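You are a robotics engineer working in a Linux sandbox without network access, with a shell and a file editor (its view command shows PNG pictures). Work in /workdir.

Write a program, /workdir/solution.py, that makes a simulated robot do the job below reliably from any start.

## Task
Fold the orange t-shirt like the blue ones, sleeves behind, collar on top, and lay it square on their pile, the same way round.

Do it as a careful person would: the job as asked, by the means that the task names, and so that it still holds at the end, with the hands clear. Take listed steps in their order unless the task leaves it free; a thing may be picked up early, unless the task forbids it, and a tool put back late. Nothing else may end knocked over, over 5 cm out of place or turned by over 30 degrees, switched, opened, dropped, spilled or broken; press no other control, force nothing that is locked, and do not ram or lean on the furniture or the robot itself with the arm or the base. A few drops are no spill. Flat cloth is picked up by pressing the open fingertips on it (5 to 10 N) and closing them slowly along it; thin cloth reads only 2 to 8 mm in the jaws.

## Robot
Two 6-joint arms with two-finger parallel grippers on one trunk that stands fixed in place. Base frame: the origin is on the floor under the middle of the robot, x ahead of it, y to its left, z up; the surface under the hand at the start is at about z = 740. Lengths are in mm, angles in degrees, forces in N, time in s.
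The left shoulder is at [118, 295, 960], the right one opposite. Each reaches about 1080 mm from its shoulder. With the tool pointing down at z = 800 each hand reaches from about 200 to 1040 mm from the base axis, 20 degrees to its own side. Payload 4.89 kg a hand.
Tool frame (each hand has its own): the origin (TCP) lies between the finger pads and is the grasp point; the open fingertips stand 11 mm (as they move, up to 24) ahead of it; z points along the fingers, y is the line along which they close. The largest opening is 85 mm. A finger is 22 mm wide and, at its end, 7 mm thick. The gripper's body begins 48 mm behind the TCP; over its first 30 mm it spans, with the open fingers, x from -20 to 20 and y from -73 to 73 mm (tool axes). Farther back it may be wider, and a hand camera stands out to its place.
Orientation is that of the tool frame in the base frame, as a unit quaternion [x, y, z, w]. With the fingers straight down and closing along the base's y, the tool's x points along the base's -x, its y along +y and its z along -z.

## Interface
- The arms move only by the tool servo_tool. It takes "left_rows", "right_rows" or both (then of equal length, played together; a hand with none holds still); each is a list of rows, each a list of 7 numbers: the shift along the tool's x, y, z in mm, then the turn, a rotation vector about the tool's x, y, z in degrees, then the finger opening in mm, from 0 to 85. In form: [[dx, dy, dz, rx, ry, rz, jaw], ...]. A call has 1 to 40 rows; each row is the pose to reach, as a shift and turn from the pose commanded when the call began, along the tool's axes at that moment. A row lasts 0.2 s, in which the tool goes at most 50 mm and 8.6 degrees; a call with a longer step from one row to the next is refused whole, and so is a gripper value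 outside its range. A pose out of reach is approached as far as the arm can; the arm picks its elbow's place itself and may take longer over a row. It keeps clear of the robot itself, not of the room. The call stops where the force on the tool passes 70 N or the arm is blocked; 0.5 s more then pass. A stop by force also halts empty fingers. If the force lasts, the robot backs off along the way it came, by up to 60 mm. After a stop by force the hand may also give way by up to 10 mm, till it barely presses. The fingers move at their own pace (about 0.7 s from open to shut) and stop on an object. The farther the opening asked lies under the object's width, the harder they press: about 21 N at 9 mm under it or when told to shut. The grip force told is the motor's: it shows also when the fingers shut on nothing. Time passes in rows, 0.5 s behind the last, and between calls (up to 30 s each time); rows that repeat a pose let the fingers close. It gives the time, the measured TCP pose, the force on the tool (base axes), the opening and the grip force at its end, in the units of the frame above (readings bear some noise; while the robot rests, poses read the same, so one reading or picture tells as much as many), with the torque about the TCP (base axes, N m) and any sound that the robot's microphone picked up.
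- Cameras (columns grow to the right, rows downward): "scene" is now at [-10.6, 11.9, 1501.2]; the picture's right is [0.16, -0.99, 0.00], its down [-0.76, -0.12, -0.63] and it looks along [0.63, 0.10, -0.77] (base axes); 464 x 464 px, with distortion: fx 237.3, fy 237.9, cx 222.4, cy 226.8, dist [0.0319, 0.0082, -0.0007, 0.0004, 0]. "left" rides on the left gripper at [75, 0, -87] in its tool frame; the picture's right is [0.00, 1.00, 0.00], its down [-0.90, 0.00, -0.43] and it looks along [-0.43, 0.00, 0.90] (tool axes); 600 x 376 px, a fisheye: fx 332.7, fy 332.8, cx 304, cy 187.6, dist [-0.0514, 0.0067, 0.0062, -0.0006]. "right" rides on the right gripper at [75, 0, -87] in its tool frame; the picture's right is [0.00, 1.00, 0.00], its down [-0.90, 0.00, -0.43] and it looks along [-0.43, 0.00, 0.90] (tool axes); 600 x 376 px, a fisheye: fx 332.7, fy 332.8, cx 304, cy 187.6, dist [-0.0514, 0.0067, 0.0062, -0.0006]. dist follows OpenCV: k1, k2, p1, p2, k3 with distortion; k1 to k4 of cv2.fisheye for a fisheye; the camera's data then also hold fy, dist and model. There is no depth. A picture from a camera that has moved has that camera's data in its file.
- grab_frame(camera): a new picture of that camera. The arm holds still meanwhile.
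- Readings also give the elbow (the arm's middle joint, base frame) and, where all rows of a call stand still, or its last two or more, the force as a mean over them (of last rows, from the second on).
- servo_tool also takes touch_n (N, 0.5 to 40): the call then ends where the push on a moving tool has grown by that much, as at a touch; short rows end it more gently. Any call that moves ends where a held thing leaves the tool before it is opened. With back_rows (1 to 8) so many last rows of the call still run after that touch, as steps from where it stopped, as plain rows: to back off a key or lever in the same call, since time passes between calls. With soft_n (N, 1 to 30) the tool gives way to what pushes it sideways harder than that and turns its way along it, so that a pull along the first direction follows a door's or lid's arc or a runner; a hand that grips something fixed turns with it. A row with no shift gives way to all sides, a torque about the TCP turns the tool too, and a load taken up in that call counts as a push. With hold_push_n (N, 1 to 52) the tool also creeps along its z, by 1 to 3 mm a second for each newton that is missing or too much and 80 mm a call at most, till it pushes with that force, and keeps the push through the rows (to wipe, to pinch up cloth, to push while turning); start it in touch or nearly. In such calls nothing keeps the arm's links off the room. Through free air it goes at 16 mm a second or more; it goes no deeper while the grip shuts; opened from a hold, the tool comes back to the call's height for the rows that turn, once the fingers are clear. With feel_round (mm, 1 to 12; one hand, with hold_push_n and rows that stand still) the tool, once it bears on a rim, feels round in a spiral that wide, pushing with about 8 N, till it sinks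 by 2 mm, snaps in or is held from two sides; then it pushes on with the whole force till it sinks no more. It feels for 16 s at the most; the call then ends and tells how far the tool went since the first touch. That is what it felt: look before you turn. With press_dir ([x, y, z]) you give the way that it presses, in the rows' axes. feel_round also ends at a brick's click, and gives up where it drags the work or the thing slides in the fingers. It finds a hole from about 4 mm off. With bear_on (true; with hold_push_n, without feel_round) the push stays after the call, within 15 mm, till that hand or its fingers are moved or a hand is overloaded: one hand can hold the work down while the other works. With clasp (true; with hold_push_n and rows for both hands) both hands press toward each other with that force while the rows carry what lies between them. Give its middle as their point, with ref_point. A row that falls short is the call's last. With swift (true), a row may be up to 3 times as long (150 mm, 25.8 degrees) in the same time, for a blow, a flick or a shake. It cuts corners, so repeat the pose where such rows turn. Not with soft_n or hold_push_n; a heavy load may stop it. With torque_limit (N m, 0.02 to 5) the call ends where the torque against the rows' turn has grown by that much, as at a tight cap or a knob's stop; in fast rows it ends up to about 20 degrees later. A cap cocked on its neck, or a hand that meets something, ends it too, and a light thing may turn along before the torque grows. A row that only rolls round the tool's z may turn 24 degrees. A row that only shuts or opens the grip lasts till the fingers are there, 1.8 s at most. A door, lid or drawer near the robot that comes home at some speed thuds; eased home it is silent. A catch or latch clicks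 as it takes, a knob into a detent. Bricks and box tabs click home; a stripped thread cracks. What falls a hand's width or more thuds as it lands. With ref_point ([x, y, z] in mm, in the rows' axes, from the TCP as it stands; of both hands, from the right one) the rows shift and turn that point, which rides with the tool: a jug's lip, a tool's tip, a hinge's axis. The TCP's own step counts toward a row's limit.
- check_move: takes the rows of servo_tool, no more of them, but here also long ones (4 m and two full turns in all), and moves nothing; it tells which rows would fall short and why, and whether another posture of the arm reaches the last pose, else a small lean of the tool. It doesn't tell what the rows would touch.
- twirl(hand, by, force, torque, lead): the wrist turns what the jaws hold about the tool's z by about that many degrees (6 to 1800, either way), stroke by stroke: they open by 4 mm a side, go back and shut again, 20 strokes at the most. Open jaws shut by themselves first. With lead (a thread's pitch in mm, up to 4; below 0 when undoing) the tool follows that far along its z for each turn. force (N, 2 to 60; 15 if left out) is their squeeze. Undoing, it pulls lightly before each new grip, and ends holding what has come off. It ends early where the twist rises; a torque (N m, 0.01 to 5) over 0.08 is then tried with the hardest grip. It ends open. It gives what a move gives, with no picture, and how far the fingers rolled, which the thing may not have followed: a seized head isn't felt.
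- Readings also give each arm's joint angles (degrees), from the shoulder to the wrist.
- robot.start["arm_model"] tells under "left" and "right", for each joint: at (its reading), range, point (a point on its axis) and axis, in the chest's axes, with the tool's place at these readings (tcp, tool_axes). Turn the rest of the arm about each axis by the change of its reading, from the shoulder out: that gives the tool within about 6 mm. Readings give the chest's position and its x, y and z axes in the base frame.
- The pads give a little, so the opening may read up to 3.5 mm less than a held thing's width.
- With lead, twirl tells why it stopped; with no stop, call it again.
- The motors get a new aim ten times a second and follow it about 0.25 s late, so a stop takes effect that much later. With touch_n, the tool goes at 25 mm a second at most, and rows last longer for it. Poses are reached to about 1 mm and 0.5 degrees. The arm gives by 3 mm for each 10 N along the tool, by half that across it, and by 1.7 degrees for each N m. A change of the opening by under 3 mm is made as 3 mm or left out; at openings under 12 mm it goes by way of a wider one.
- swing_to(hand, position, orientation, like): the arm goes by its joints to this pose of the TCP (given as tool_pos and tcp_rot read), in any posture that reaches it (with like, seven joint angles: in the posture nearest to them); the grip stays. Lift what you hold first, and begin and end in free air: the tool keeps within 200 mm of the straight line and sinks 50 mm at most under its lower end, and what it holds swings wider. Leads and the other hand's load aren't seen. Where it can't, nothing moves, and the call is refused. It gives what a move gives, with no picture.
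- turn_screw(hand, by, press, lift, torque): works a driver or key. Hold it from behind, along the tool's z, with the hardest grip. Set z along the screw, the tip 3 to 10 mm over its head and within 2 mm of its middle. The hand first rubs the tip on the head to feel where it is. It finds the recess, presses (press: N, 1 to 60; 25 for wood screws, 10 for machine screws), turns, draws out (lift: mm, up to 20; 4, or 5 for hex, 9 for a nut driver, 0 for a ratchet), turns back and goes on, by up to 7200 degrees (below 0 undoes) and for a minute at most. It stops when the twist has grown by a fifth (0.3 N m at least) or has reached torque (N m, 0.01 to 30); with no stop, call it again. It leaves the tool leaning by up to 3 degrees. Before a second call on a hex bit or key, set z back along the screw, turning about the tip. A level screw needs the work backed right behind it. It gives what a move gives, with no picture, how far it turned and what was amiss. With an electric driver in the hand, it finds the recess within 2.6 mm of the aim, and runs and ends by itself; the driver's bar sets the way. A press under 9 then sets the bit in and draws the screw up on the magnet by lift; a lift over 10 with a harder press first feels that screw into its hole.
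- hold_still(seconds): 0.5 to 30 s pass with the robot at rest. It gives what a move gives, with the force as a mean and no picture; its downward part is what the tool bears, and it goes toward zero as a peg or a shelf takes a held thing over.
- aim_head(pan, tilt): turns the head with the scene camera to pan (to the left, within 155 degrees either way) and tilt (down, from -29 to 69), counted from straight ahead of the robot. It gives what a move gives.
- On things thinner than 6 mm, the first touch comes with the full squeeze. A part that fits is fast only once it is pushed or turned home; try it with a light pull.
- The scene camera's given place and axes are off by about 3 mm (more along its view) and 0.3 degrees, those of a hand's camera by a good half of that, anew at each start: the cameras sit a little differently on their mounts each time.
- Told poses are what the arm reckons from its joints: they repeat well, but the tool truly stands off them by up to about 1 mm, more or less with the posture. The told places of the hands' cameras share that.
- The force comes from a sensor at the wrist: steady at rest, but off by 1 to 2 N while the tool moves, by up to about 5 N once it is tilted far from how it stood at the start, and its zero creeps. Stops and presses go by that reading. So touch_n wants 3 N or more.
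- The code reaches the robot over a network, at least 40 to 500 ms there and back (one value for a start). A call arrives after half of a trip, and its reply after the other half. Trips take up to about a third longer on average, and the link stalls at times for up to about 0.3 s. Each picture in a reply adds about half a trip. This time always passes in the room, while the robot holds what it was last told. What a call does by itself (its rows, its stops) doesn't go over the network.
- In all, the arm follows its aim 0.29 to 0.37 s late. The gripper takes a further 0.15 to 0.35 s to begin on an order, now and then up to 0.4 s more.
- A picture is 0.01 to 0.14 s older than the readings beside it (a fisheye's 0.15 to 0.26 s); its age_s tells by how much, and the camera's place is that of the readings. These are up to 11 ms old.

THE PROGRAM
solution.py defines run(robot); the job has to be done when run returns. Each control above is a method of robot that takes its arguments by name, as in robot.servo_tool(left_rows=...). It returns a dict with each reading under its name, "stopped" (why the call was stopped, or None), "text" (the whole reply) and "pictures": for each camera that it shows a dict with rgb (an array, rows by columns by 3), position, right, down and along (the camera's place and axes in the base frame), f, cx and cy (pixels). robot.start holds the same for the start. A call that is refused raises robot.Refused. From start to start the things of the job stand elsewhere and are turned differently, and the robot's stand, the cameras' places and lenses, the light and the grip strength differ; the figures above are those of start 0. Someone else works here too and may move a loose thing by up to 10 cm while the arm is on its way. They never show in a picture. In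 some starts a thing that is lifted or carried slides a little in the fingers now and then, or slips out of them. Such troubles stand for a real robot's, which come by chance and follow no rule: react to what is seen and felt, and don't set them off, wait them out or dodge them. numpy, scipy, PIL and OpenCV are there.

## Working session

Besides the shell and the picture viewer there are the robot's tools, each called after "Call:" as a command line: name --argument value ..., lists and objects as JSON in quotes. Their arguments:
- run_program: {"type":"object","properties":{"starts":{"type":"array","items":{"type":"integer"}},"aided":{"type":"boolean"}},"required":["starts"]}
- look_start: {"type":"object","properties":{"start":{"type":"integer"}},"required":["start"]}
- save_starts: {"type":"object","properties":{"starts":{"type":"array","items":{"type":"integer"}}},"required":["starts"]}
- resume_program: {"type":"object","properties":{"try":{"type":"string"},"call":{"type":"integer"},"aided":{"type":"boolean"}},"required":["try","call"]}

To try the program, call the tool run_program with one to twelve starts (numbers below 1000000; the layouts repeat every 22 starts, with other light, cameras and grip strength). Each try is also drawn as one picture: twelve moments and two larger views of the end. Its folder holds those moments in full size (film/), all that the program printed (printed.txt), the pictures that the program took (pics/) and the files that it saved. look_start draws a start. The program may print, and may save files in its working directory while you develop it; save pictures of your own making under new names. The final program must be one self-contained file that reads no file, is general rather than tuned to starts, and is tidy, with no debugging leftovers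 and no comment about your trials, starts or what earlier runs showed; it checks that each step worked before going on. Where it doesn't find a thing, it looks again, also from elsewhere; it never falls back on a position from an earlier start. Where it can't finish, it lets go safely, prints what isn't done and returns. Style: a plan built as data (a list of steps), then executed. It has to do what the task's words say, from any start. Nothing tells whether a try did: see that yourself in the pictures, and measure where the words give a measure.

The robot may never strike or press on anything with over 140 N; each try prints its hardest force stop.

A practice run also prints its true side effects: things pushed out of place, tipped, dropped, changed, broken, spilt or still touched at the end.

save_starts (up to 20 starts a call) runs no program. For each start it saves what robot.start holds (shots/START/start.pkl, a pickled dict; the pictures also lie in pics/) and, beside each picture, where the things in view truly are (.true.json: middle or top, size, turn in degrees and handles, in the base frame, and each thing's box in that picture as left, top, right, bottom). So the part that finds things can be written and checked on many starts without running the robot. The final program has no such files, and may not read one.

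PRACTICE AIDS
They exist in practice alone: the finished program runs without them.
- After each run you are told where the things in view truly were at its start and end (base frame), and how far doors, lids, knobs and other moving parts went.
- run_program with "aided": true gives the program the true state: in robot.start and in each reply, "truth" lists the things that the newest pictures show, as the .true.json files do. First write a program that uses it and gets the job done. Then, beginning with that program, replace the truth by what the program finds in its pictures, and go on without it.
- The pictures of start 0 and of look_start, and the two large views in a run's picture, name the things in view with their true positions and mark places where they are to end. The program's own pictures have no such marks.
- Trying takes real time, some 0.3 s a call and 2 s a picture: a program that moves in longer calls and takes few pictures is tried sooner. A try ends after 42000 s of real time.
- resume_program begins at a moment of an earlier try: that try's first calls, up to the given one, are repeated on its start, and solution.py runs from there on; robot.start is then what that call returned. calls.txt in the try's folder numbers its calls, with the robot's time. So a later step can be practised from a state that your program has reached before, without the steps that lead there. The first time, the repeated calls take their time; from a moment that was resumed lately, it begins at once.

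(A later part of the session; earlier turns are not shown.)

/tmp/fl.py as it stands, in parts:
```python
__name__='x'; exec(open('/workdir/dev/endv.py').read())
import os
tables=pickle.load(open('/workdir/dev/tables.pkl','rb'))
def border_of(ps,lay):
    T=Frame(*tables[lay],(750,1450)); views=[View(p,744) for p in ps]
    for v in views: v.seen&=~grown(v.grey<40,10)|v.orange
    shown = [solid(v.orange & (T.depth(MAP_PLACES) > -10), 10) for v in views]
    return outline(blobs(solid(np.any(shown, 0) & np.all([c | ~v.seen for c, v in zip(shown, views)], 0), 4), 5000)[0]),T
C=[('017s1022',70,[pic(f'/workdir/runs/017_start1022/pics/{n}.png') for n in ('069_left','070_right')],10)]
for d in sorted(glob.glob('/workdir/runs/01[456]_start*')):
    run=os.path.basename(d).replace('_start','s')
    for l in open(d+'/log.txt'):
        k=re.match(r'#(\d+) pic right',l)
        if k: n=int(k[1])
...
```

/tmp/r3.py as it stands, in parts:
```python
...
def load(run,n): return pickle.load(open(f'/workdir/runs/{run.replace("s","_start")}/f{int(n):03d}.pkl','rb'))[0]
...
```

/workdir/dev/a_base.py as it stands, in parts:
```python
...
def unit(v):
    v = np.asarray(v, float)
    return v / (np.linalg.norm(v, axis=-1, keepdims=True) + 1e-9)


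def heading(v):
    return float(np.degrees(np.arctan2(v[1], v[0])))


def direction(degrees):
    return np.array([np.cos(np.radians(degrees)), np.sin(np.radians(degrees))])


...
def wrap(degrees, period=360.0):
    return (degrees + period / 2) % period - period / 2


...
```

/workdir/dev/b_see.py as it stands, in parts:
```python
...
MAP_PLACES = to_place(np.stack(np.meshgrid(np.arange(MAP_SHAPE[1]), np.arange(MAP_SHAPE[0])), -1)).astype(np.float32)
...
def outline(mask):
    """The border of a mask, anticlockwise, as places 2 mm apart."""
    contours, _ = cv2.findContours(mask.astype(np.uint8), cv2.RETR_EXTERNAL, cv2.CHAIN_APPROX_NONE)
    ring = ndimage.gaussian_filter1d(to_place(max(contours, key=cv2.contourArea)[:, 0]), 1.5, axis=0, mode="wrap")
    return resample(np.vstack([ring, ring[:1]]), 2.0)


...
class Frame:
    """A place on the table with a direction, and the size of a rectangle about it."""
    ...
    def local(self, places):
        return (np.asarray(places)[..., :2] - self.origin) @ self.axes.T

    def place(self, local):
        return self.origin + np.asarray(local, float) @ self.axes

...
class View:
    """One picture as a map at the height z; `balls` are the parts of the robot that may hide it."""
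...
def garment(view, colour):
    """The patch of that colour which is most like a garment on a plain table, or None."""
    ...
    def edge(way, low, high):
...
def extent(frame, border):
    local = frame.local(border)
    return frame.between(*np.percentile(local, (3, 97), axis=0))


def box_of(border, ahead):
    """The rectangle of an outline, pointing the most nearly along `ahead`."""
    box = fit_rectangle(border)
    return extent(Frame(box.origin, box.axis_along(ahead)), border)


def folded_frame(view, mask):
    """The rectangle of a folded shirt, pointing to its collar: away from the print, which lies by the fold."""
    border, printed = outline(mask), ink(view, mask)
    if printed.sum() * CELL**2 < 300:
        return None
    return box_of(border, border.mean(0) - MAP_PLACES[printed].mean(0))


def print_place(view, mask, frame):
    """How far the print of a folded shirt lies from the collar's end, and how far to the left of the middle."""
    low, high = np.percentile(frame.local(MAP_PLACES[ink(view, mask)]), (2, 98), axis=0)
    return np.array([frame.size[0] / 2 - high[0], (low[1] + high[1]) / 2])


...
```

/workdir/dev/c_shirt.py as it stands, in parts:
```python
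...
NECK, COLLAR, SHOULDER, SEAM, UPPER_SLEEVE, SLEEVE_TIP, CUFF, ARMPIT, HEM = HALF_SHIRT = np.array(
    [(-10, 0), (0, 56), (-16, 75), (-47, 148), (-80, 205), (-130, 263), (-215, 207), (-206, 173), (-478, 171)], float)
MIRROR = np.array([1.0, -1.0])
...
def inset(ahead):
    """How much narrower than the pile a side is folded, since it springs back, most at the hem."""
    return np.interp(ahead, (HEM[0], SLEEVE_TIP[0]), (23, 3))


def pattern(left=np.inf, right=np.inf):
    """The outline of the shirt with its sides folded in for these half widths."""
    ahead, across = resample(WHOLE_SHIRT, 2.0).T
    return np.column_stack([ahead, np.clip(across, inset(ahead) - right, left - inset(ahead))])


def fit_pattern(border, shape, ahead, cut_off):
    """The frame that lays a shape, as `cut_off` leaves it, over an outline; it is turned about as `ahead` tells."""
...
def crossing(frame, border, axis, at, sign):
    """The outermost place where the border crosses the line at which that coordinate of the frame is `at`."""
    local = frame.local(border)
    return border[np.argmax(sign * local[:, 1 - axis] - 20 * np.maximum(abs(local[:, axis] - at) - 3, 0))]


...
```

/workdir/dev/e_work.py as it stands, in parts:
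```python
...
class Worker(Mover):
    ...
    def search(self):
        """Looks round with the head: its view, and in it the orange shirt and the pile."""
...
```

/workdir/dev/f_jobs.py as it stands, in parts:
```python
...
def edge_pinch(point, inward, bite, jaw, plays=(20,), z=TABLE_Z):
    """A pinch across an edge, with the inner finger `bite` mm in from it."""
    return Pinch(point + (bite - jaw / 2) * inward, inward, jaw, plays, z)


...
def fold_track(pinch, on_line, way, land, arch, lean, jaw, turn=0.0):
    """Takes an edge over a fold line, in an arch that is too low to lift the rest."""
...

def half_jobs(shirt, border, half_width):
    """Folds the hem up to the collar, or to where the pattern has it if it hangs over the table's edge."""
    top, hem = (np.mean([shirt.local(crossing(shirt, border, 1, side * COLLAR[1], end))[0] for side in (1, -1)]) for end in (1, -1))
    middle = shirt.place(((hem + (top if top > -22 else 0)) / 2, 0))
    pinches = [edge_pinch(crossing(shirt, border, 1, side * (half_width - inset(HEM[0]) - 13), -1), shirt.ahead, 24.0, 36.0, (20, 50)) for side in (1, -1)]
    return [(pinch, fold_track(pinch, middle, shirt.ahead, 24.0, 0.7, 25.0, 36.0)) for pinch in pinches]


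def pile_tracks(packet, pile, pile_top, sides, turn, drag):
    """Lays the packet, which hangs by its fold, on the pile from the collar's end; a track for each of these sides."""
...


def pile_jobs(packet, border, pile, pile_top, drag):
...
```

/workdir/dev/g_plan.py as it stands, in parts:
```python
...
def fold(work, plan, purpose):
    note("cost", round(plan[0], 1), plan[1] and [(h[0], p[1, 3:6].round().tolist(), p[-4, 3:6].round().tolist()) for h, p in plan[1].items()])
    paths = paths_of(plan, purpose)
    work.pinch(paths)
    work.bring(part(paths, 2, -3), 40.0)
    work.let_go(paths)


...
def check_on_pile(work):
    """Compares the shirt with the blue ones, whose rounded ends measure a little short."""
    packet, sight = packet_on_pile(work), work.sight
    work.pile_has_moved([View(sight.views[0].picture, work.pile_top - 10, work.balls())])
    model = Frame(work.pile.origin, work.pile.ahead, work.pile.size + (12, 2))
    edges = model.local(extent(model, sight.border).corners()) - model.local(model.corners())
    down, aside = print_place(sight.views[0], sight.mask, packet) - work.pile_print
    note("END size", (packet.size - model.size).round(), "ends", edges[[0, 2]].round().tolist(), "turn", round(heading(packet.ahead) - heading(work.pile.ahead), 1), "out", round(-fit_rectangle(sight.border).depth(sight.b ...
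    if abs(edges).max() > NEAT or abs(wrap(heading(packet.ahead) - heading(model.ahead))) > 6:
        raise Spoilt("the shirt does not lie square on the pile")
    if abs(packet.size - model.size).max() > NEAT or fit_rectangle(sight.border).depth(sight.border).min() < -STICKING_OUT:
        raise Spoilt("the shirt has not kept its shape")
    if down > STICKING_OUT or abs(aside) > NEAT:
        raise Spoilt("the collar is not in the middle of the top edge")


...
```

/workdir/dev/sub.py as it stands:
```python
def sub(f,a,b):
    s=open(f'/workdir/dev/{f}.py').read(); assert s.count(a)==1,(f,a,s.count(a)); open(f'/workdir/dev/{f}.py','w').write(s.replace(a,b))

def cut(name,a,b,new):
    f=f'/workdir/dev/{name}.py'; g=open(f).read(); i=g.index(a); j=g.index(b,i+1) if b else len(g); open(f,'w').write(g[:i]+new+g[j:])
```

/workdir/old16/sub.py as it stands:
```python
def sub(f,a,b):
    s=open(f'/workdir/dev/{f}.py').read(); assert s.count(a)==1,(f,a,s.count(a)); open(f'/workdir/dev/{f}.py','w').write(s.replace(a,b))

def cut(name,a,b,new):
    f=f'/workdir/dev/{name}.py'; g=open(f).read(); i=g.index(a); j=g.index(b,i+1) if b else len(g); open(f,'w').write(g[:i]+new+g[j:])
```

```bash
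cd /workdir; mkdir -p old17 && cp dev/*.py old17/; python3 - <<'E'
exec(open('/workdir/dev/sub.py').read())
sub('b_see','''    """The rectangle of a folded shirt, pointing to its collar: away from the print, which lies by the fold."""''','''    """The rectangle of a folded shirt. Its axis runs midway between the sides, from the print by the fold to the collar."""''')
sub('b_see','''    return box_of(border, border.mean(0) - MAP_PLACES[printed].mean(0))
''','''    box = box_of(border, border.mean(0) - MAP_PLACES[printed].mean(0))
    cells = box.local(MAP_PLACES[mask])
    slope = np.polyfit(*cells[abs(cells[:, 0]) < 0.3 * box.size[0]].T, 1)[0]
    return extent(Frame(box.origin, box.ahead + slope * box.left), border)
''')
cut('f_jobs','def half_jobs','def pile_tracks','''def half_jobs(shirt, border, half_width):
    """Folds the hem up to the collar, or to where the pattern has it if it hangs over the table's edge."""
    def ends(sign, lefts):
        return [shirt.local(crossing(shirt, border, 1, left, sign))[0] for left in lefts]

    top, hem = np.mean(ends(1, (COLLAR[1], -COLLAR[1]))), np.median(ends(-1, range(-60, 61, 20)))
    middle = shirt.place(((hem + (top if top > -22 else 0)) / 2, 0))
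    lefts = (half_width - inset(HEM[0]) - 13) * MIRROR
    corners = shirt.place(np.column_stack([np.maximum(ends(-1, lefts), hem), lefts]))
    pinches = [edge_pinch(corner, shirt.ahead, 24.0, 36.0, (20, 50)) for corner in corners]
    return [(pinch, fold_track(pinch, middle, shirt.ahead, 24.0, 0.7, 25.0, 36.0)) for pinch in pinches]


''')
sub('g_plan','heading(model.ahead))) > 6:','heading(model.ahead))) > 8:')
E
sed -n '/^def half_jobs/,/^def pile_jobs/p' dev/f_jobs.py | tail -12; cat > /tmp/st4.py <<'E'
__name__='x'; exec(open('/workdir/dev/endv.py').read())
import os
R=[]; tables=pickle.load(open('/workdir/dev/tables.pkl','rb'))
exec(open('/tmp/fl.py').read().split('tables=')[1].split('\n',1)[1].split('C=[')[0])
for d in sorted(glob.glob('/workdir/runs/01[456]_start*')):
    s=int(d.split('start')[1]); lay=s%22; run=os.path.basename(d).replace('_start','s')
    tr=json.load(open(f'/workdir/shots/{lay}/pics/000_scene.true.json'))['things'][1]; P=Frame(tr['centre'][:2],direction(tr['yaw']+90),(244,215))
    L=open(d+'/log.txt').read(); top=float(re.search(r'pile .* (\S+)\n',L)[1])
    v=View(pickle.load(open(sorted(glob.glob(d+'/f*.pkl'))[1],'rb'))[0],top-10); m=garment(v,v.blue); M=folded_frame(v,m)
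    R.append([wrap(heading(M.ahead)-heading(P.ahead)),*P.local(M.origin),*M.size,*box_of(outline(m),M.ahead).size,*print_place(v,m,M)])
    if '   packet' in L:
        i=L.rindex('   side',0,L.index('   packet')); n=int(re.findall(r'#(\d+) pic',L[:i])[-1]); b,T=border_of([load(run,k)[0] for k in (n-1,n)],lay); tree=cKDTree(b); sh=pattern(105,105)
        hands=np.array([eval(x) for x in re.search(r' l(\[.*?\]) F\S+ w\S+ r(\[.*?\])',L[i:]).groups()])[:,:2]
        F=fit_pattern(b,sh,unit(b.mean(0)-hands.mean(0)),lambda x:x); e=lambda ys:np.array([F.local(crossing(F,b,1,y,-1))[0] for y in ys])
        h=np.median(e(range(-60,61,20))); print(run,lay,'old hem',(e((56,-56)).mean()-h).round(),'corners',(e((69,-69))-h).round(),end=' | ')
R=np.array(R); print(); print(R.mean(0).round(1),R.std(0).round(1))
E
python3 /tmp/st4.py
```

```text
    corners = shirt.place(np.column_stack([np.maximum(ends(-1, lefts), hem), lefts]))
    pinches = [edge_pinch(corner, shirt.ahead, 24.0, 36.0, (20, 50)) for corner in corners]
    return [(pinch, fold_track(pinch, middle, shirt.ahead, 24.0, 0.7, 25.0, 36.0)) for pinch in pinches]


def pile_tracks(packet, pile, pile_top, sides, turn, drag):
    """Lays the packet, which hangs by its fold, on the pile from the collar's end; a track for each of these sides."""
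    ends = [pile.place((18 - pile.size[0] / 2, side * (FOLD_SPOT + 1) + 4)) for side in sides]
    return [lay_track(end, -pile.ahead, packet.size[0] - 28, drag, turn, pile_top + 19, (10, 35), 30.0) for end in ends]


def pile_jobs(packet, border, pile, pile_top, drag):
014s44 0 old hem -0.0 corners [-1. -0.] | 014s45 1 old hem 2.0 corners [-7.  6.] | 014s46 2 old hem -3.0 corners [-2. -9.] | 014s47 3 old hem -0.0 corners [-2. -2.] | 014s48 4 old hem -1.0 corners [-1. -1.] | 014s49 5 old hem 0.0 corners [-1. -4.] | 014s50 6 old hem -1.0 corners [-3.  1.] | 014s51 7 old hem 0.0 corners [-1.  0.] | 014s52 8 old hem -2.0 corners [-5. -5.] | 014s63 19 old hem -1.0 corners [ 0. -2.] | 015s102 14 old hem -2.0 corners [-4. -1.] | 015s120 10 old hem -0.0 corners [-2.  0.] | 015s53 9 old hem -1.0 corners [ 4. -4.] | 015s55 11 old hem 0.0 corners [-4.  2.] | 015s56 12 old hem -2.0 corners [-5. -3.] | 015s57 13 old hem 0.0 corners [-2.  1.] | 015s61 17 old hem -1.0 corners [-4. -2.] | 015s62 18 old hem -1.0 corners [-4. -1.] | 015s64 20 old hem -2.0 corners [-7. -7.] | 015s76 10 old hem 2.0 corners [131.   3.] | 015s98 10 old hem -0.0 corners [ 2. -6.] | 016s10 10 old hem -1.0 corners [-4.  0.] | 016s15 15 old hem -1.0 corners [ 2. -4.] | 016s16 16 old hem 0.0 corners [0. 1.] | 016s20 20 old hem -0.0 corners [-6.  3.] | 016s21 21 old hem -0.0 corners [ 2. -1.] | 016s24 2 old hem 0.0 corners [-1. -2.] | 016s3 3 old hem -3.0 corners [-8.  0.] | 016s32 10 old hem -1.0 corners [-4. -1.] | 016s8 8 old hem -0.0 corners [-12.   1.] | 
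[ -0.1   1.5  -1.7 232.5 209.3 229.5 210.7 142.9   7.3] [0.6 1.9 1.9 1.4 1.4 1.1 1.4 0.9 0.7]
```

```bash
cd /workdir && wc -l dev/*.py && grep -n "inset\|18 - pile\|(12, 2)" dev/*.py
```

```text
   233 dev/a_base.py
   265 dev/b_see.py
    10 dev/brute.py
    79 dev/c_shirt.py
    28 dev/cam.py
   185 dev/d_move.py
    90 dev/dbg.py
    18 dev/e1.py
    51 dev/e2.py
    38 dev/e3.py
   131 dev/e4.py
     7 dev/e5.py
   112 dev/e6.py
   240 dev/e_work.py
    11 dev/ends.py
    21 dev/endv.py
   112 dev/f_jobs.py
   111 dev/fake.py
     6 dev/final.py
   524 dev/g_plan.py
    14 dev/lib.py
    13 dev/m1.py
    13 dev/m2.py
     5 dev/mk.py
     8 dev/offs.py
    11 dev/sheet.py
     5 dev/sub.py
    52 dev/xlib.py
    20 dev/zoom.py
    11 dev/zoomat.py
    14 dev/zp.py
  2438 total
dev/c_shirt.py:36:def inset(ahead):
dev/c_shirt.py:44:    return np.column_stack([ahead, np.clip(across, inset(ahead) - right, left - inset(ahead))])
dev/f_jobs.py:80:            jobs.append((pinch, pull + fold_track(pulled, goal.place((0, side * (half_width - inset(shirt.local(point)[0])))), -side * goal.left, 14.0, 0.8, 40.0, 24.0, turn)))
dev/f_jobs.py:91:    lefts = (half_width - inset(HEM[0]) - 13) * MIRROR
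dev/f_jobs.py:99:    ends = [pile.place((18 - pile.size[0] / 2, side * (FOLD_SPOT + 1) + 4)) for side in sides]
dev/g_plan.py:444:    model = Frame(work.pile.origin, work.pile.ahead, work.pile.size + (12, 2))
```

```bash
cd /workdir && cat dev/f_jobs.py
```

```text
# ---------------------------------------------------------------- pinches and tracks
# A job is a pinch and the track of poses along which the pinched cloth is then taken.

SHOULDER_SPOTS = (172.0, 160.0, 148.0)
FOLD_SPOT = 60.0
LAY_DRAGS = (50.0, 12.0)
PILE_DRAGS = (8.0, -4.0, -16.0)
STICKING_OUT = 15.0
FINGER_ROOM = 18.0

# A corner's bluntness is the share of a disc about it that is cloth.
Corner = namedtuple("Corner", "place inward bluntness")


def edge_pinch(point, inward, bite, jaw, plays=(20,), z=TABLE_Z):
    """A pinch across an edge, with the inner finger `bite` mm in from it."""
    return Pinch(point + (bite - jaw / 2) * inward, inward, jaw, plays, z)


def corner_pinch(corner, bite=11.0, jaw=32.0):
    return Pinch(corner.place + bite * corner.inward, left_of(corner.inward), jaw, (35,))


def corners_of(sight, radius, bonus=0.0):
    """The corners of the cloth, the sharpest first."""
    shares = value_at(cv2.filter2D(sight.mask.astype(np.float32), -1, disc(radius) / disc(radius).sum()), sight.border)
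    found = []
    for i in np.argsort(shares - bonus):
        if len(found) < 6 and all(np.linalg.norm(sight.border[i] - corner.place) > 50 for corner in found):
            found.append(Corner(sight.border[i], way_into(sight.mask, sight.border[i]), shares[i]))
    return found


def lay_track(end, way, depth, drag, turn, floor, leans=(0.0, 0.0), clear=50.0):
    """Lays down cloth that hangs `depth` deep: it touches with its lower end and is drawn out along `way`."""
    def at(hanging, behind, jaw=0.0):
        return pose(end - (min(hanging, depth) + behind) * way, floor + hanging, turn, -way * np.interp(depth - hanging, (0, depth), leans), jaw)

    return [at(depth + clear, drag), at(depth, drag), at(depth / 2, 0.5 * drag), at(30, 0.15 * drag), at(0, 0, 34.0)]


def fold_track(pinch, on_line, way, land, arch, lean, jaw, turn=0.0):
    """Takes an edge over a fold line, in an arch that is too low to lift the rest."""
    to_line = (on_line - pinch.place) @ way
    flap = max(to_line - pinch.jaw / 2, 20.0)
    shift = (to_line + np.sqrt(max(flap**2 - land**2, 0)) + 3) * way
    track = [pose(pinch.place + shift * (1 - np.cos(np.pi * s)) / 2, TABLE_Z + land * s**0.5 + max(arch * flap, 22) * np.sin(np.pi * s), turn, -lean * s * way)
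             for s in np.linspace(0, 1, 9)[1:]]
    return track[:-1] + [changed(track[-1], jaw=jaw)]


def shoulder_jobs(shirt, border, bed, face_up, spot, drag):
    """Takes the shirt by its shoulders, so far from its middle, and lays it face down in the frame `bed`."""
    pinches, tracks, flip = [], [], -1 if face_up else 1
    turn = wrap(heading(bed.ahead) - heading(flip * shirt.ahead))
    for side in (1, -1):
        hold = top_edge(side * spot)
        pinch = edge_pinch(nearest(border, shirt.place(hold)), unit(-shirt.ahead - 0.45 * side * shirt.left), 24.0, 34.0)
        end = bed.place((hold + (-18, 4 * side)) * (1, flip))
        pinches.append(pinch)
        tracks.append([pose(pinch.place, TABLE_Z + 60)]
                      + lay_track(end, bed.ahead, hold[0] - HEM[0] - 5, drag, turn - side * (24 - 6 * flip), TABLE_Z + 10, clear=drag))
    return list(zip(pinches, bridged(tracks, 0)))


def side_jobs(shirt, border, side, half_width, bed=None):
    """Folds in what lies beyond one side's fold line, by the hem and the sleeve; first it may pull the shirt into another bed."""
    outward, local = side * shirt.left, shirt.local(border) * (1, side)
    lower = local[:, 0] < 0.6 * HEM[0]
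    corner = shirt.local(outermost(border[lower], outward - shirt.ahead))
    points = crossing(shirt, border, 0, corner[0] + 13, side), outermost(border[~lower], outward + 0.1 * shirt.ahead)
    goal, jobs = bed or shirt, []
    turn = wrap(heading(goal.ahead) - heading(shirt.ahead))
    for point, bite in zip(points, (18.0, 24.0)):
        beyond = side * shirt.local(point)[1] - half_width
        if beyond > STICKING_OUT or bed:
            pinch = edge_pinch(point, -outward, np.clip(beyond, 14, bite), 30.0, (20, 50, 80))
            pulled = pinch._replace(place=goal.place(shirt.local(pinch.place)))
            pull = [pose(pinch.place, TABLE_Z + 14), pose(pulled.place - 10 * side * goal.left, TABLE_Z + 14, turn)] if bed else []
            jobs.append((pinch, pull + fold_track(pulled, goal.place((0, side * (half_width - inset(shirt.local(point)[0])))), -side * goal.left, 14.0, 0.8, 40.0, 24.0, turn)))
    return jobs


def half_jobs(shirt, border, half_width):
    """Folds the hem up to the collar, or to where the pattern has it if it hangs over the table's edge."""
    def ends(sign, lefts):
        return [shirt.local(crossing(shirt, border, 1, left, sign))[0] for left in lefts]

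    top, hem = np.mean(ends(1, (COLLAR[1], -COLLAR[1]))), np.median(ends(-1, range(-60, 61, 20)))
    middle = shirt.place(((hem + (top if top > -22 else 0)) / 2, 0))
    lefts = (half_width - inset(HEM[0]) - 13) * MIRROR
    corners = shirt.place(np.column_stack([np.maximum(ends(-1, lefts), hem), lefts]))
    pinches = [edge_pinch(corner, shirt.ahead, 24.0, 36.0, (20, 50)) for corner in corners]
    return [(pinch, fold_track(pinch, middle, shirt.ahead, 24.0, 0.7, 25.0, 36.0)) for pinch in pinches]


def pile_tracks(packet, pile, pile_top, sides, turn, drag):
    """Lays the packet, which hangs by its fold, on the pile from the collar's end; a track for each of these sides."""
    ends = [pile.place((18 - pile.size[0] / 2, side * (FOLD_SPOT + 1) + 4)) for side in sides]
    return [lay_track(end, -pile.ahead, packet.size[0] - 28, drag, turn, pile_top + 19, (10, 35), 30.0) for end in ends]


def pile_jobs(packet, border, pile, pile_top, drag):
    """Takes the packet by its fold and turns it over onto the pile."""
    depth, turn = packet.size[0] - 20, wrap(heading(pile.ahead) - heading(-packet.ahead))
    lift = (0.05, TABLE_Z + 50), (0.45, TABLE_Z + 0.9 * depth), (0.7, pile_top + depth + 30)
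    pinches = [edge_pinch(crossing(packet, border, 1, side * FOLD_SPOT, -1), packet.ahead, 36.0, 50.0, (10,)) for side in (-1, 1)]
    tracks = [[pose(pinch.place + share * depth * packet.ahead, height) for share, height in lift] + track
              for pinch, track in zip(pinches, pile_tracks(packet, pile, pile_top, (1, -1), turn, drag))]
    return list(zip(pinches, bridged(tracks, 2)))
```

```bash
cd /workdir && cat dev/g_plan.py
```

```text
# ---------------------------------------------------------------- the table and the pile

FULL_REACH = 1082.0
NEAT = 20.0


def survey(work):
    view, shirt, pile = work.search()
    work.table = find_table(view, shirt | pile)
    work.whereabouts, work.pile_top = MAP_PLACES[shirt].mean(0), TABLE_Z + 40
    work.measure_pile(MAP_PLACES[pile].mean(0))
    note("table", work.table.origin.round(), work.table.size.round(), "pile", work.pile.origin.round(), round(heading(work.pile.ahead), 1), work.pile.size.round(), work.pile_top)


def check_survey(work):
    if work.table.depth(work.pile.origin) < 0:
        raise Setback("the pile does not seem to be on the table")


def pile_within_reach(work):
    """The pile's rectangle, slid along one of its axes if a hand cannot reach over its collar end."""
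    spots = [work.pile.place((work.pile.size[0] / 2 - 10, side * FOLD_SPOT)) for side in (1, -1)]
    to_base = max((work.arm[h].base[:2] - spot for h, spot in zip(HANDS, spots)), key=np.linalg.norm)
    short, way = np.linalg.norm(to_base) - FULL_REACH, work.pile.axis_along(to_base)
    if short < 0:
        return work.pile
    return Frame(work.pile.origin + (short + 20) / (way @ unit(to_base)) * way, work.pile.ahead, work.pile.size)


def draw_pile_near(work):
    work.measure_pile(work.pile.origin)
    before, goal = work.pile, pile_within_reach(work)
    if goal is not before:
        work.push_pile(goal.origin - before.origin)
        work.measure_pile(goal.origin)
        work.pile_drawn += work.pile.origin - before.origin
        note("drawn", (goal.origin - before.origin).round(), (work.pile.origin - before.origin).round(), round(heading(work.pile.ahead) - heading(before.ahead), 1), work.pile.size.round())


def check_reach(work):
    if pile_within_reach(work) is not work.pile:
        raise Setback("the pile is beyond the reach of one hand")


# ---------------------------------------------------------------- opening the shirt out

def misses(border, places):
    return cKDTree(border).query(places)[0]


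def shirt_frame(work):
    """The shirt's frame if enough of it lies open to tell, else None."""
    sight = work.sight or work.look()
    misfit, shirt = (0.0, fit_pattern(sight.border, pattern(), work.shirt.ahead, work.on_table)) if work.shirt else find_shoulder(sight.border)
    stray = np.sum(sight.mask & ~grown(filled(shirt.place(WHOLE_SHIRT)), 40)) / sight.mask.sum()
    note("shoulder", round(misfit, 1), round(stray, 3), misses(sight.border, shirt.place([SEAM, COLLAR, COLLAR * MIRROR, SEAM * MIRROR])).round())
    return shirt if misfit < 6 and stray < 0.08 else None


def free_shoulders(work):
    """The shirt's frame if its collar and both shoulders lie open on the table, else None."""
    shirt = shirt_frame(work)
    if shirt:
        marks = shirt.place([SEAM, COLLAR, COLLAR * MIRROR, SEAM * MIRROR])
        if misses(work.sight.border, marks).max() < (18 if work.shirt else 45) and work.pile.depth(marks).max() < -12:
            return shirt
    return None


def face_up(sight, shirt):
    chest = shirt.between((-250, -90), (-120, 90)).depth(MAP_PLACES) > 0
    return max(np.sum(ink(view, sight.mask) & chest) for view in sight.views) * CELL**2 > 600


def strain(work, pairs, orders=(HANDS, HANDS[::-1])):
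    """A rough measure of how hard it is for the hands to be at these pairs of places."""
    def one(hand, places):
        away = np.linalg.norm(places - work.arm[hand].base[:2], axis=1)
        return (np.maximum(away - 780, 0) / 140) ** 3 + (np.maximum(400 - away, 0) / 90) ** 3 + np.maximum(away - 1070, 0)

    return min(np.sum(one(a, pairs[:, 0]) + one(b, pairs[:, 1])) for a, b in orders)


def overhang(work, places):
    """How far places stand out over the table's near edge."""
    return -work.table.local(places)[..., 0].min() - work.table.size[0] / 2


def free_places(work, shape, borne, cost):
    """Frames, all unlike, in which a shape fits beside the pile with the points `borne` on the table; the cheapest first."""
    rim, found, beds = resample(np.vstack([shape, shape[:1]]), 25.0), [], []
    room = work.table.between(-work.table.size / 2 - (200, 0), work.table.size / 2)
    for from_edge, from_pile, angle in product(range(100, 520, 15), range(200, 620, 12), range(0, 360, 10)):
        ahead = direction(heading(work.table.ahead) + angle)
        bed = Frame(work.open_place(from_edge, from_pile) - rim[:, 0].mean() * ahead, ahead)
        if min(work.table.depth(bed.place(borne)).min(), room.depth(bed.place(shape)).min()) > 12 and work.pile.depth(bed.place(rim)).max() < -8:
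            found.append(bed)
    for bed in sorted(found, key=cost):
        if len(beds) < 28 and all(np.linalg.norm(bed.origin - b.origin) > 50 or bed.ahead @ b.ahead < 0.97 for b in beds):
            beds.append(bed)
    return beds


def fetch(work):
    """Takes the shirt by its middle off the pile, or from wherever it lies awkwardly, to the free part of the table."""
    places, depth = MAP_PLACES[work.sight.mask], CELL * ndimage.distance_transform_edt(work.sight.mask)[work.sight.mask]
    place = places[np.argmax(np.minimum(depth, abs(work.pile.depth(places))))]
    z, goal = work.surface_under(place), work.open_place(230, 300, 520)
    track = [pose(place, z + 150), pose((place + goal) / 2, z + 500), pose(goal, z + 500), pose(goal + 100 * work.table.left, TABLE_Z + 110, jaw=60)]
    paths = paths_of(work.plan([(Pinch(place, work.table.left, 44.0, (30, 60, 90), z), track)]), "the shirt")
    work.pinch(paths, heaped=True)
    work.bring(part(paths, 2, -3), [30, 60, 60, 60])
    work.let_go(paths)
    work.whereabouts, work.tried = goal, []


def draw_out(work, corners):
    """Lifts the shirt by a corner and draws it over the table, so that the opposite corner trails behind; gives the pinch."""
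    for corner, from_edge in product(corners, (170, 110, 60)):
        pinch = corner_pinch(corner, 15.0, 40.0)
        track = [pose(work.open_place(from_edge, s, 480), TABLE_Z + z) for s, z in ((130, 400), (60, 630), (100, 560), (380, 300), (700, 80))]
        paths = work.plan_pinches({"left": (pinch, [pose(pinch.place, TABLE_Z + 70)] + track)})[1]
        if paths:
            work.pinch(paths)
            work.bring(part(paths, 2, 5), [35, 70, 70])
            work.whereabouts = work.open_place(170, 300, 480)
            work.bring(part(paths, 5))
            return pinch._replace(place=work.at["left"][:2], line=direction(heading(pinch.line) + work.at["left"][3] - paths["left"][1][3]))
    return None


def trailing_corners(work):
    sight = work.look()
    away = np.linalg.norm(sight.border - work.at["left"][:2], axis=1)
    return corners_of(sight, 24, away / 1500 - np.maximum(away.max() - 60 - away, 0) / 100)[:3]


def spread(work, pinches):
    """Stretches the shirt between two corners and lays it down; tells whether they were within reach."""
    gap, middle = min(np.linalg.norm(pinches[0].place - pinches[1].place), 440), (pinches[0].place + pinches[1].place) / 2
    lines = {h: heading(pinch.line) for h, pinch in zip(HANDS, pinches)}
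    hang, lay = [(-360, 390, 0)], [(-360, 345, 0), (-45, 40, 0), (0, 12, 40)]
    ends = np.array([[(0, 250), (0, -250)], [(-360, 250), (-360, -250)]])

    def handiness(bed):
        return strain(work, bed.place(ends), [HANDS]) + 2 * (1 - bed.ahead @ work.table.ahead)

    def tracks(bed, gap, stations):
        return {h: [pose(bed.place((at, side * gap / 2)), TABLE_Z + z, wrap(heading(side * bed.ahead) - 25 * side - lines[h]), jaw=jaw)
                    for at, z, jaw in stations] for h, side in zip(HANDS, (1, -1))}

    shape = np.array([(20, 270), (-360, 230), (-360, -230), (20, -270)])
    for bed in free_places(work, shape, shape, handiness)[:5]:
        lifted = bridged([[pose(pinch.place + 8 * unit(middle - pinch.place), TABLE_Z + 80)] + track
                          for pinch, track in zip(pinches, tracks(bed, gap, hang).values())], 0)
        paths = work.plan_pinches({h: (None if h in work.holding else pinch, track + tracks(bed, 500, lay)[h])
                                   for h, pinch, track in zip(HANDS, pinches, lifted)})[1]
        if paths:
            break
    else:
        return False
    note("spread", bed.origin.round(), round(heading(bed.ahead)))
    work.pinch(paths)
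    work.bring(part(paths, 2, 6), [35, 70, 70, 70])
    for _ in range(10):
        lines = {h: lines[h] + work.at[h][3] - paths[h][1][3] for h in HANDS}
        pull = (work.force("right") - work.force("left"))[:2] @ bed.left / 2
        if pull > 1.5 or gap > 510:
            break
        gap += 35 if pull < 0.7 else 20
        paths = work.plan_onward(tracks(bed, gap, hang))
        work.bring(part(paths, 2))
    note("gap", round(gap), round(pull, 1))
    gap = min(gap - np.clip(4 * pull, 0, 30), 510)
    paths = work.plan_onward(*(tracks(bed, gap - slack, lay) for slack in (0, 12, 30, 60)))
    work.bring(part(paths, 2, -3), [45, 55, 30])
    work.tried = [work.at[h][:2] for h in HANDS]
    work.let_go(paths)
    work.whereabouts = bed.place((-150, 0))
    return True


def holds(work):
    """The pairs of corners (for the left and the right hand) and the single corners to open the shirt by, the best first.

    The sleeve that the left hand holds decides which face comes up; corners that have just been held lead nowhere new.
    """
    sight, shirt = work.sight or work.look(), shirt_frame(work)
    corners = [c for c in corners_of(sight, 40) if work.pile.depth(c.place) < -40 and work.table.depth(c.place) > 10]
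    sharp = sorted((c for c in corners if c.bluntness < 0.37), key=lambda c: -c.place @ work.table.left)
    openness = sight.mask.sum() * CELL**2 / cv2.contourArea(WHOLE_SHIRT.astype(np.float32))

    def near(corner, places):
        return any(np.linalg.norm(corner.place - place) < 120 for place in places)

    def at(mark, side):
        return [c for c in sharp if near(c, [shirt.place(mark * (1, side))])]

    def span(pair):
        return np.linalg.norm(pair[0].place - pair[1].place)

    def on_a_cuff(corner):
        return openness > 0.3 and corner.bluntness < 0.38 and near(corner, [c.place for c in sharp if c is not corner])

    pairs, leading = combinations(sharp, 2) if openness > 0.55 else [], []
    if shirt and openness > 0.55:
        side = 1 if face_up(sight, shirt) else -1
        leading = [c for c in at(SLEEVE_TIP, side) if not near(c, work.tried[:1])]
        pairs = product(leading, at(HEM, -side))
    pairs = [pair for pair in pairs if span(pair) > 430 and not all(near(c, work.tried) for c in pair)]
    note("area", sight.mask.sum() * 4, openness > 0.55, [c.place.round().tolist() for c in leading], len(pairs))
    return (sorted(pairs, key=lambda pair: (near(pair[0], work.tried), span(pair)), reverse=True),
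            leading + sorted((c for c in corners if not near(c, work.tried)), key=on_a_cuff, reverse=True))


def open_out(work):
    """Spreads the shirt between two far corners; held by a sleeve and the hem, it lays its collar open."""
    if not work.spoilt and free_shoulders(work):
        return
    pairs, singles = holds(work)
    work.shirt, work.on_pile, work.spoilt = None, False, False
    if any(spread(work, [corner_pinch(c, 13.0) for c in pair]) for pair in pairs):
        return
    held = draw_out(work, singles)
    if held is None:
        fetch(work)
    elif not any(spread(work, (held, corner_pinch(c))) for c in trailing_corners(work)):
        raise Setback("the trailing corner is out of reach")


def check_open(work):
    snap((work.sight or work.look()).views[0], "open", [], [work.sight.border], work.sight.mask)
    if not free_shoulders(work):
        raise Setback("the collar does not lie open yet")


# ---------------------------------------------------------------- laying it flat and folding it

def near_side(work, bed):
    return 1 if bed.left @ work.table.ahead < 0 else -1


def pulled_near(work, bed):
    """The bed with its near fold line along the table's near edge, or None if it does not lie that way."""
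    side = near_side(work, bed)
    if side * bed.ahead @ work.table.left < 0.9:
        return None
    from_pile = (bed.place((HEM[0] / 2, 0)) - work.open_place(0, 0)) @ work.table.left
    middle = work.open_place(work.pile.size[1] / 2 - 5, max(from_pile, 30 - HEM[0] / 2))
    return Frame(middle - HEM[0] / 2 * side * work.table.left, side * work.table.left)


def beds_for(work, arriving):
    """Frames in which to lay the shirt flat, the handiest first; `arriving` is the way it would point without a turn."""
    hem, hold = HEM[0], top_edge(SHOULDER_SPOTS[0])
    laying, halving = ([(p, p * MIRROR) for p in np.array(points)] for points in ([hold, (hem - LAY_DRAGS[0], hold[1])], [(0, 80), (hem, 80)]))
    borne, rim, later_pile = np.array([HEM, (-135, 225)]), resample(WHOLE_SHIRT, 25.0), pile_within_reach(work)
    packet = Frame((hem / 4, 0), (1, 0), work.pile.size).rim()[::12]
    orders = [order for order, sign in ((HANDS, 1), (HANDS[::-1], -1)) if sign * arriving[0] > -0.4]

    def handiness(bed):
        near = np.array([[SLEEVE_TIP, HEM]]) * (1, near_side(work, bed))
        later = min(more + strain(work, b.place(near * MIRROR)) + strain(work, b.place(halving)) for more, b in ((0, bed), (4, pulled_near(work, bed))) if b)
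        return (0.5 * strain(work, bed.place(laying), orders) + strain(work, bed.place(near)) + later
                + 0.1 * max(overhang(work, bed.place(WHOLE_SHIRT)) + 12, 0) + 0.1 * max(work.pile.depth(bed.place(rim)).max() + 30, 0)
                + 0.3 * max(later_pile.depth(bed.place(packet)).max() + 20, 0) + 4 * max(bed.ahead @ work.pile.ahead - 0.5, 0))

    return free_places(work, np.vstack([WHOLE_SHIRT[:9], (hem - 15, 0), WHOLE_SHIRT[9:]]), np.vstack([borne, borne * MIRROR]), handiness)


def plan_carry(work, packet, border):
    plans = (work.plan(pile_jobs(packet, border, pile_within_reach(work), work.pile_top, drag)) for drag in PILE_DRAGS)
    return next((plan for plan in plans if plan[1]), (np.inf, None))


def plan_side(work, jobs):
    """A side's fold as (cost, paths): with both hands at once, or else beginning with the sleeve alone."""
    cost, paths = work.plan(jobs)
    if paths or len(jobs) == 1:
        return cost, paths
    hem, sleeve = (work.plan([job]) for job in jobs)
    return 150 + hem[0] + sleeve[0], sleeve[1]


def folding_cost(work, bed):
    """What the folds and the way to the pile would cost from that bed, and the nearer bed if it pays to pull the shirt there."""
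    w, side, best = work.pile.size[1] / 2, near_side(work, bed), (np.inf, None)
    for pulled in dict.fromkeys((None, pulled_near(work, bed))):
        then, total = pulled or bed, 25.0 if pulled else 0.0
        packet = then.between((HEM[0] / 2, -w), (0, w))
        for plan in (partial(plan_side, work, side_jobs(then, work.on_table(then.place(pattern()), FINGER_ROOM), -side, w)),
                     partial(work.plan, half_jobs(then, then.place(pattern(w, w)), w)),
                     partial(plan_side, work, side_jobs(bed, work.on_table(bed.place(pattern()), FINGER_ROOM), side, w, pulled)),
                     partial(plan_carry, work, packet, packet.rim())):
            if total < best[0]:
                total += plan()[0]
        best = min(best, (total, pulled), key=lambda b: b[0])
    return best


def lay_flat(work):
    shirt = free_shoulders(work)
    if not shirt:
        raise Spoilt("the shoulders do not lie open")
    best, turned = (np.inf, None, None), face_up(work.sight, shirt)
    spot = SHOULDER_SPOTS[work.lays % len(SHOULDER_SPOTS)]
    work.lays += 1
    for rank, bed in enumerate(beds_for(work, -shirt.ahead if turned else shirt.ahead)):
        if best[0] < 55 + 12 * rank:
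            break
        for drag in LAY_DRAGS:
            cost, paths = work.plan(shoulder_jobs(shirt, work.sight.border, bed, turned, spot, drag))
            if paths:
                break
        cost += LAY_DRAGS[0] - drag + 0.8 * max(overhang(work, bed.place(WHOLE_SHIRT)) + 12, 0)
        if cost < best[0]:
            best = min(best, (cost + folding_cost(work, bed)[0], paths, bed), key=lambda b: b[0])
        note("bed", bed.origin.round(), round(heading(bed.ahead)), round(cost, 1), round(best[0], 1), turned)
    paths, bed = paths_of(best, "lay the shirt flat"), best[2]
    work.pinch(paths)
    work.bring(part(paths, 2, 6), [30, 60, 60, 60])
    work.bring(part(paths, 6, -3), [45, 55, 55, 30])
    work.let_go(paths)
    work.shirt, work.whereabouts, work.near_side, work.tried = bed, bed.place((HEM[0] / 2, 0)), near_side(work, bed), []


def locate(work, *folds):
    """Fits the pattern, with one of these numbers of sides folded in, to the shirt as it lies; gives its border."""
    border, w, fits = (work.sight or work.look()).border, work.pile.size[1] / 2, []
    for count in folds:
        shape = pattern(*[w if count > 0 else np.inf, w if count > 1 else np.inf][::work.near_side])
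        frame = fit_pattern(border, shape, work.shirt.ahead, work.on_table)
        fits.append((np.percentile(misses(border, work.on_table(frame.place(resample(shape, 8.0)))), 60), frame))
    misfit, work.shirt = min(fits, key=lambda fit: fit[0])
    if misfit > 16:
        raise Spoilt("the shirt has lost its shape")
    return border


def check_flat(work):
    border = locate(work, 0)
    top, body = ([p * m for p in np.array(points) for m in (1, MIRROR)] for points in (
        [COLLAR, top_edge(110)], [(-300, HEM[1]), (-430, HEM[1]), (HEM[0], 120), (HEM[0], 40)]))
    note("flat", misses(border, work.shirt.place(top)).round(), misses(border, work.shirt.place(body)).round())
    snap(work.sight.views[0], "flat", [], [work.shirt.place(pattern())], work.sight.mask)
    if face_up(work.sight, work.shirt):
        raise Setback("the shirt lies face up")
    if any(misses(border, work.on_table(work.shirt.place(marks))).max() > most for marks, most in ((top, 22), (body, 30))):
        raise Setback("the shirt does not lie flat")


def fold(work, plan, purpose):
    note("cost", round(plan[0], 1), plan[1] and [(h[0], p[1, 3:6].round().tolist(), p[-4, 3:6].round().tolist()) for h, p in plan[1].items()])
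    paths = paths_of(plan, purpose)
    work.pinch(paths)
    work.bring(part(paths, 2, -3), 40.0)
    work.let_go(paths)


def left_to_fold(work, count, bed=None):
    border = work.on_table((work.sight or work.look()).border, FINGER_ROOM)
    return side_jobs(work.shirt, border, work.near_side * (1, -1)[count - 1], work.pile.size[1] / 2, bed)


def fold_side(work, count):
    if not work.sight:
        locate(work, count - 1, count)
    bed = folding_cost(work, work.shirt)[1] if count == 1 and len(left_to_fold(work, count)) == 2 else None
    jobs = left_to_fold(work, count, bed)
    if jobs:
        fold(work, plan_side(work, jobs), "fold the side in")
    work.shirt = bed or work.shirt
    work.whereabouts = work.shirt.place((HEM[0] / 2, 0))


def check_side(work, count):
    locate(work, count)
    note("side", [[round(work.shirt.local(crossing(work.shirt, work.sight.border, 0, -at, side))[1]) for at in range(60, 470, 65)] for side in (1, -1)])
    snap(work.sight.views[0], "side", [], [work.shirt.place(pattern(*[work.pile.size[1] / 2] * 2))], work.sight.mask)
    if left_to_fold(work, count):
        raise Setback("something still sticks out at the side")


def fold_in_half(work):
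    border = locate(work, 2)
    fold(work, work.plan(half_jobs(work.shirt, border, work.pile.size[1] / 2)), "fold the shirt in half")
    work.whereabouts = work.shirt.place((HEM[0] / 4, 0))


def find_packet(work):
    """The rectangle of the folded shirt, with what hangs over the table's edge."""
    packet = box_of((work.sight or work.look(TABLE_Z + 12, above=True)).border, work.shirt.ahead)
    if overhang(work, packet.corners()[:2].mean(0)) > 0:
        return packet.between(-packet.size / 2, (-HEM[0] / 2 - packet.size[0] / 2, packet.size[1] / 2))
    return packet


def check_packet(work):
    packet = find_packet(work)
    note("packet", packet.size.round(), round(wrap(heading(packet.ahead) - heading(work.shirt.ahead)), 1))
    snap(work.sight.views[0], "half", [], [packet.rim()], work.sight.mask)
    if abs(packet.size - work.pile.size).max() > 40:
        raise Spoilt("the folded shirt is not the size of the blue ones")


# ---------------------------------------------------------------- onto the pile

def lay_on_pile(work):
    if work.on_pile:
        return
    packet = find_packet(work)
    plan = plan_carry(work, packet, work.sight.border)
    note("cost", round(plan[0], 1), plan[1] and [(h[0], p[1, 3:6].round().tolist(), p[-7, 3:6].round().tolist(), p[-4, 3:6].round().tolist()) for h, p in plan[1].items()])
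    paths = paths_of(plan, "lay the shirt on the pile")
    sides = [np.sign(work.pile.local(path[-4])[1]) for path in paths.values()]
    work.pinch(paths)
    work.bring(part(paths, 2, -7), [25] + [60] * 5)
    for _ in range(3):
        before = work.pile
        if not work.pile_has_moved([work.view(h, work.pile_top - 10) for h in HANDS]):
            break
        turn = wrap(heading(work.pile.ahead) - heading(before.ahead))
        paths = work.plan_onward(*(dict(zip(paths, pile_tracks(packet, work.pile, work.pile_top, sides, turn, drag))) for drag in PILE_DRAGS))
        work.bring(part(paths, 2, -7))
    work.bring(part(paths, -7, -3), [30, 40, 40, 20])
    work.let_go(paths)
    work.whereabouts, work.on_pile = work.pile.origin, True


def packet_on_pile(work):
    """The rectangle of the shirt on the pile, which must show its print."""
    sight = work.sight or work.look(work.pile_top + 14, above=True)
    packet = folded_frame(sight.views[0], sight.mask)
    snap(sight.views[0], "end", [], [work.pile.rim()], sight.mask)
    if packet is None:
        raise Spoilt("the shirt does not lie face up")
    return packet


def check_on_pile(work):
    """Compares the shirt with the blue ones, whose rounded ends measure a little short."""
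    packet, sight = packet_on_pile(work), work.sight
    work.pile_has_moved([View(sight.views[0].picture, work.pile_top - 10, work.balls())])
    model = Frame(work.pile.origin, work.pile.ahead, work.pile.size + (12, 2))
    edges = model.local(extent(model, sight.border).corners()) - model.local(model.corners())
    down, aside = print_place(sight.views[0], sight.mask, packet) - work.pile_print
    note("END size", (packet.size - model.size).round(), "ends", edges[[0, 2]].round().tolist(), "turn", round(heading(packet.ahead) - heading(work.pile.ahead), 1), "out", round(-fit_rectangle(sight.border).depth(sight.border).min()), "fill", round(sight.mask.sum() * 4 / packet.size.prod(), 2), "print", round(down), round(aside))
    if abs(edges).max() > NEAT or abs(wrap(heading(packet.ahead) - heading(model.ahead))) > 8:
        raise Spoilt("the shirt does not lie square on the pile")
    if abs(packet.size - model.size).max() > NEAT or fit_rectangle(sight.border).depth(sight.border).min() < -STICKING_OUT:
        raise Spoilt("the shirt has not kept its shape")
    if down > STICKING_OUT or abs(aside) > NEAT:
        raise Spoilt("the collar is not in the middle of the top edge")


def put_pile_back(work):
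    """Undoes the pushes on the pile; where the shirt covers the pile, the shirt shows how far it went."""
    if np.linalg.norm(work.pile_drawn) < NEAT:
        return
    before, way = work.pile, work.pile.axis_along(work.pile_drawn)
    shift = -(work.pile_drawn @ way) * way
    if work.on_pile:
        packet, work.whereabouts = packet_on_pile(work), before.origin + shift
        work.push_pile(shift)
        moved = packet_on_pile(work)
        work.pile = Frame(moved.place(packet.local(before.origin)), packet.axes @ before.ahead @ moved.axes, before.size)
    else:
        work.push_pile(shift)
        work.measure_pile(before.origin + shift)
    work.pile_drawn += work.pile.origin - before.origin
    note("back", work.pile_drawn.round())


def check_pile_back(work):
    if np.linalg.norm(work.pile_drawn) >= NEAT:
        raise Setback("the pile is not back in its place")
    if work.on_pile:
        check_on_pile(work)


# ---------------------------------------------------------------- the plan

# A step is tried so many times; if it has not worked by then, the work is taken up again at an earlier step, if any.
Step = namedtuple("Step", "name action check tries resume_at", defaults=(None,))
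AFRESH = "open the shirt out"

PLAN = [
    Step("find the table, the pile and the shirt", survey, check_survey, 3),
    Step(AFRESH, open_out, check_open, 25),
    Step("have the pile in its own place", put_pile_back, check_pile_back, 4),
    Step("lay the shirt flat, face down", lay_flat, check_flat, 4, AFRESH),
    Step("fold one side and its sleeve in", partial(fold_side, count=1), partial(check_side, count=1), 3, AFRESH),
    Step("fold the other side and its sleeve in", partial(fold_side, count=2), partial(check_side, count=2), 3, AFRESH),
    Step("fold the shirt in half", fold_in_half, check_packet, 3, AFRESH),
    Step("have the pile within reach of both hands", draw_pile_near, check_reach, 4),
    Step("lay the shirt square on the pile, collar on top", lay_on_pile, check_on_pile, 3, AFRESH),
    Step("leave the pile where it stood", put_pile_back, check_pile_back, 4, AFRESH),
]
LAST_FRESH_START, TIME_LIMIT = 480.0, 700.0


def run(robot):
    robot = dev_start(robot)
    work, names, index, tries = Worker(robot), [step.name for step in PLAN], 0, 0
    while index < len(PLAN):
        step = PLAN[index]
        try:
            step.action(work)
            step.check(work)
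            dev_spoil(index)
            index, tries = index + 1, 0
        except (Setback, robot.Refused) as setback:
            print(f"Setback ({step.name}): {setback}.")
            note("SETBACK", setback)
            work.free_hands()
            tries += 1
            stuck = tries == step.tries or isinstance(setback, Spoilt) and step.resume_at
            if stuck and step.resume_at and work.reading["t"] < LAST_FRESH_START:
                index, tries, work.spoilt, work.sight = names.index(step.resume_at), 0, True, None
            elif stuck or work.reading["t"] > TIME_LIMIT:
                with suppress(Setback, robot.Refused):
                    put_pile_back(work)
                print("Not done:", "; ".join(names[index:]))
                return
```

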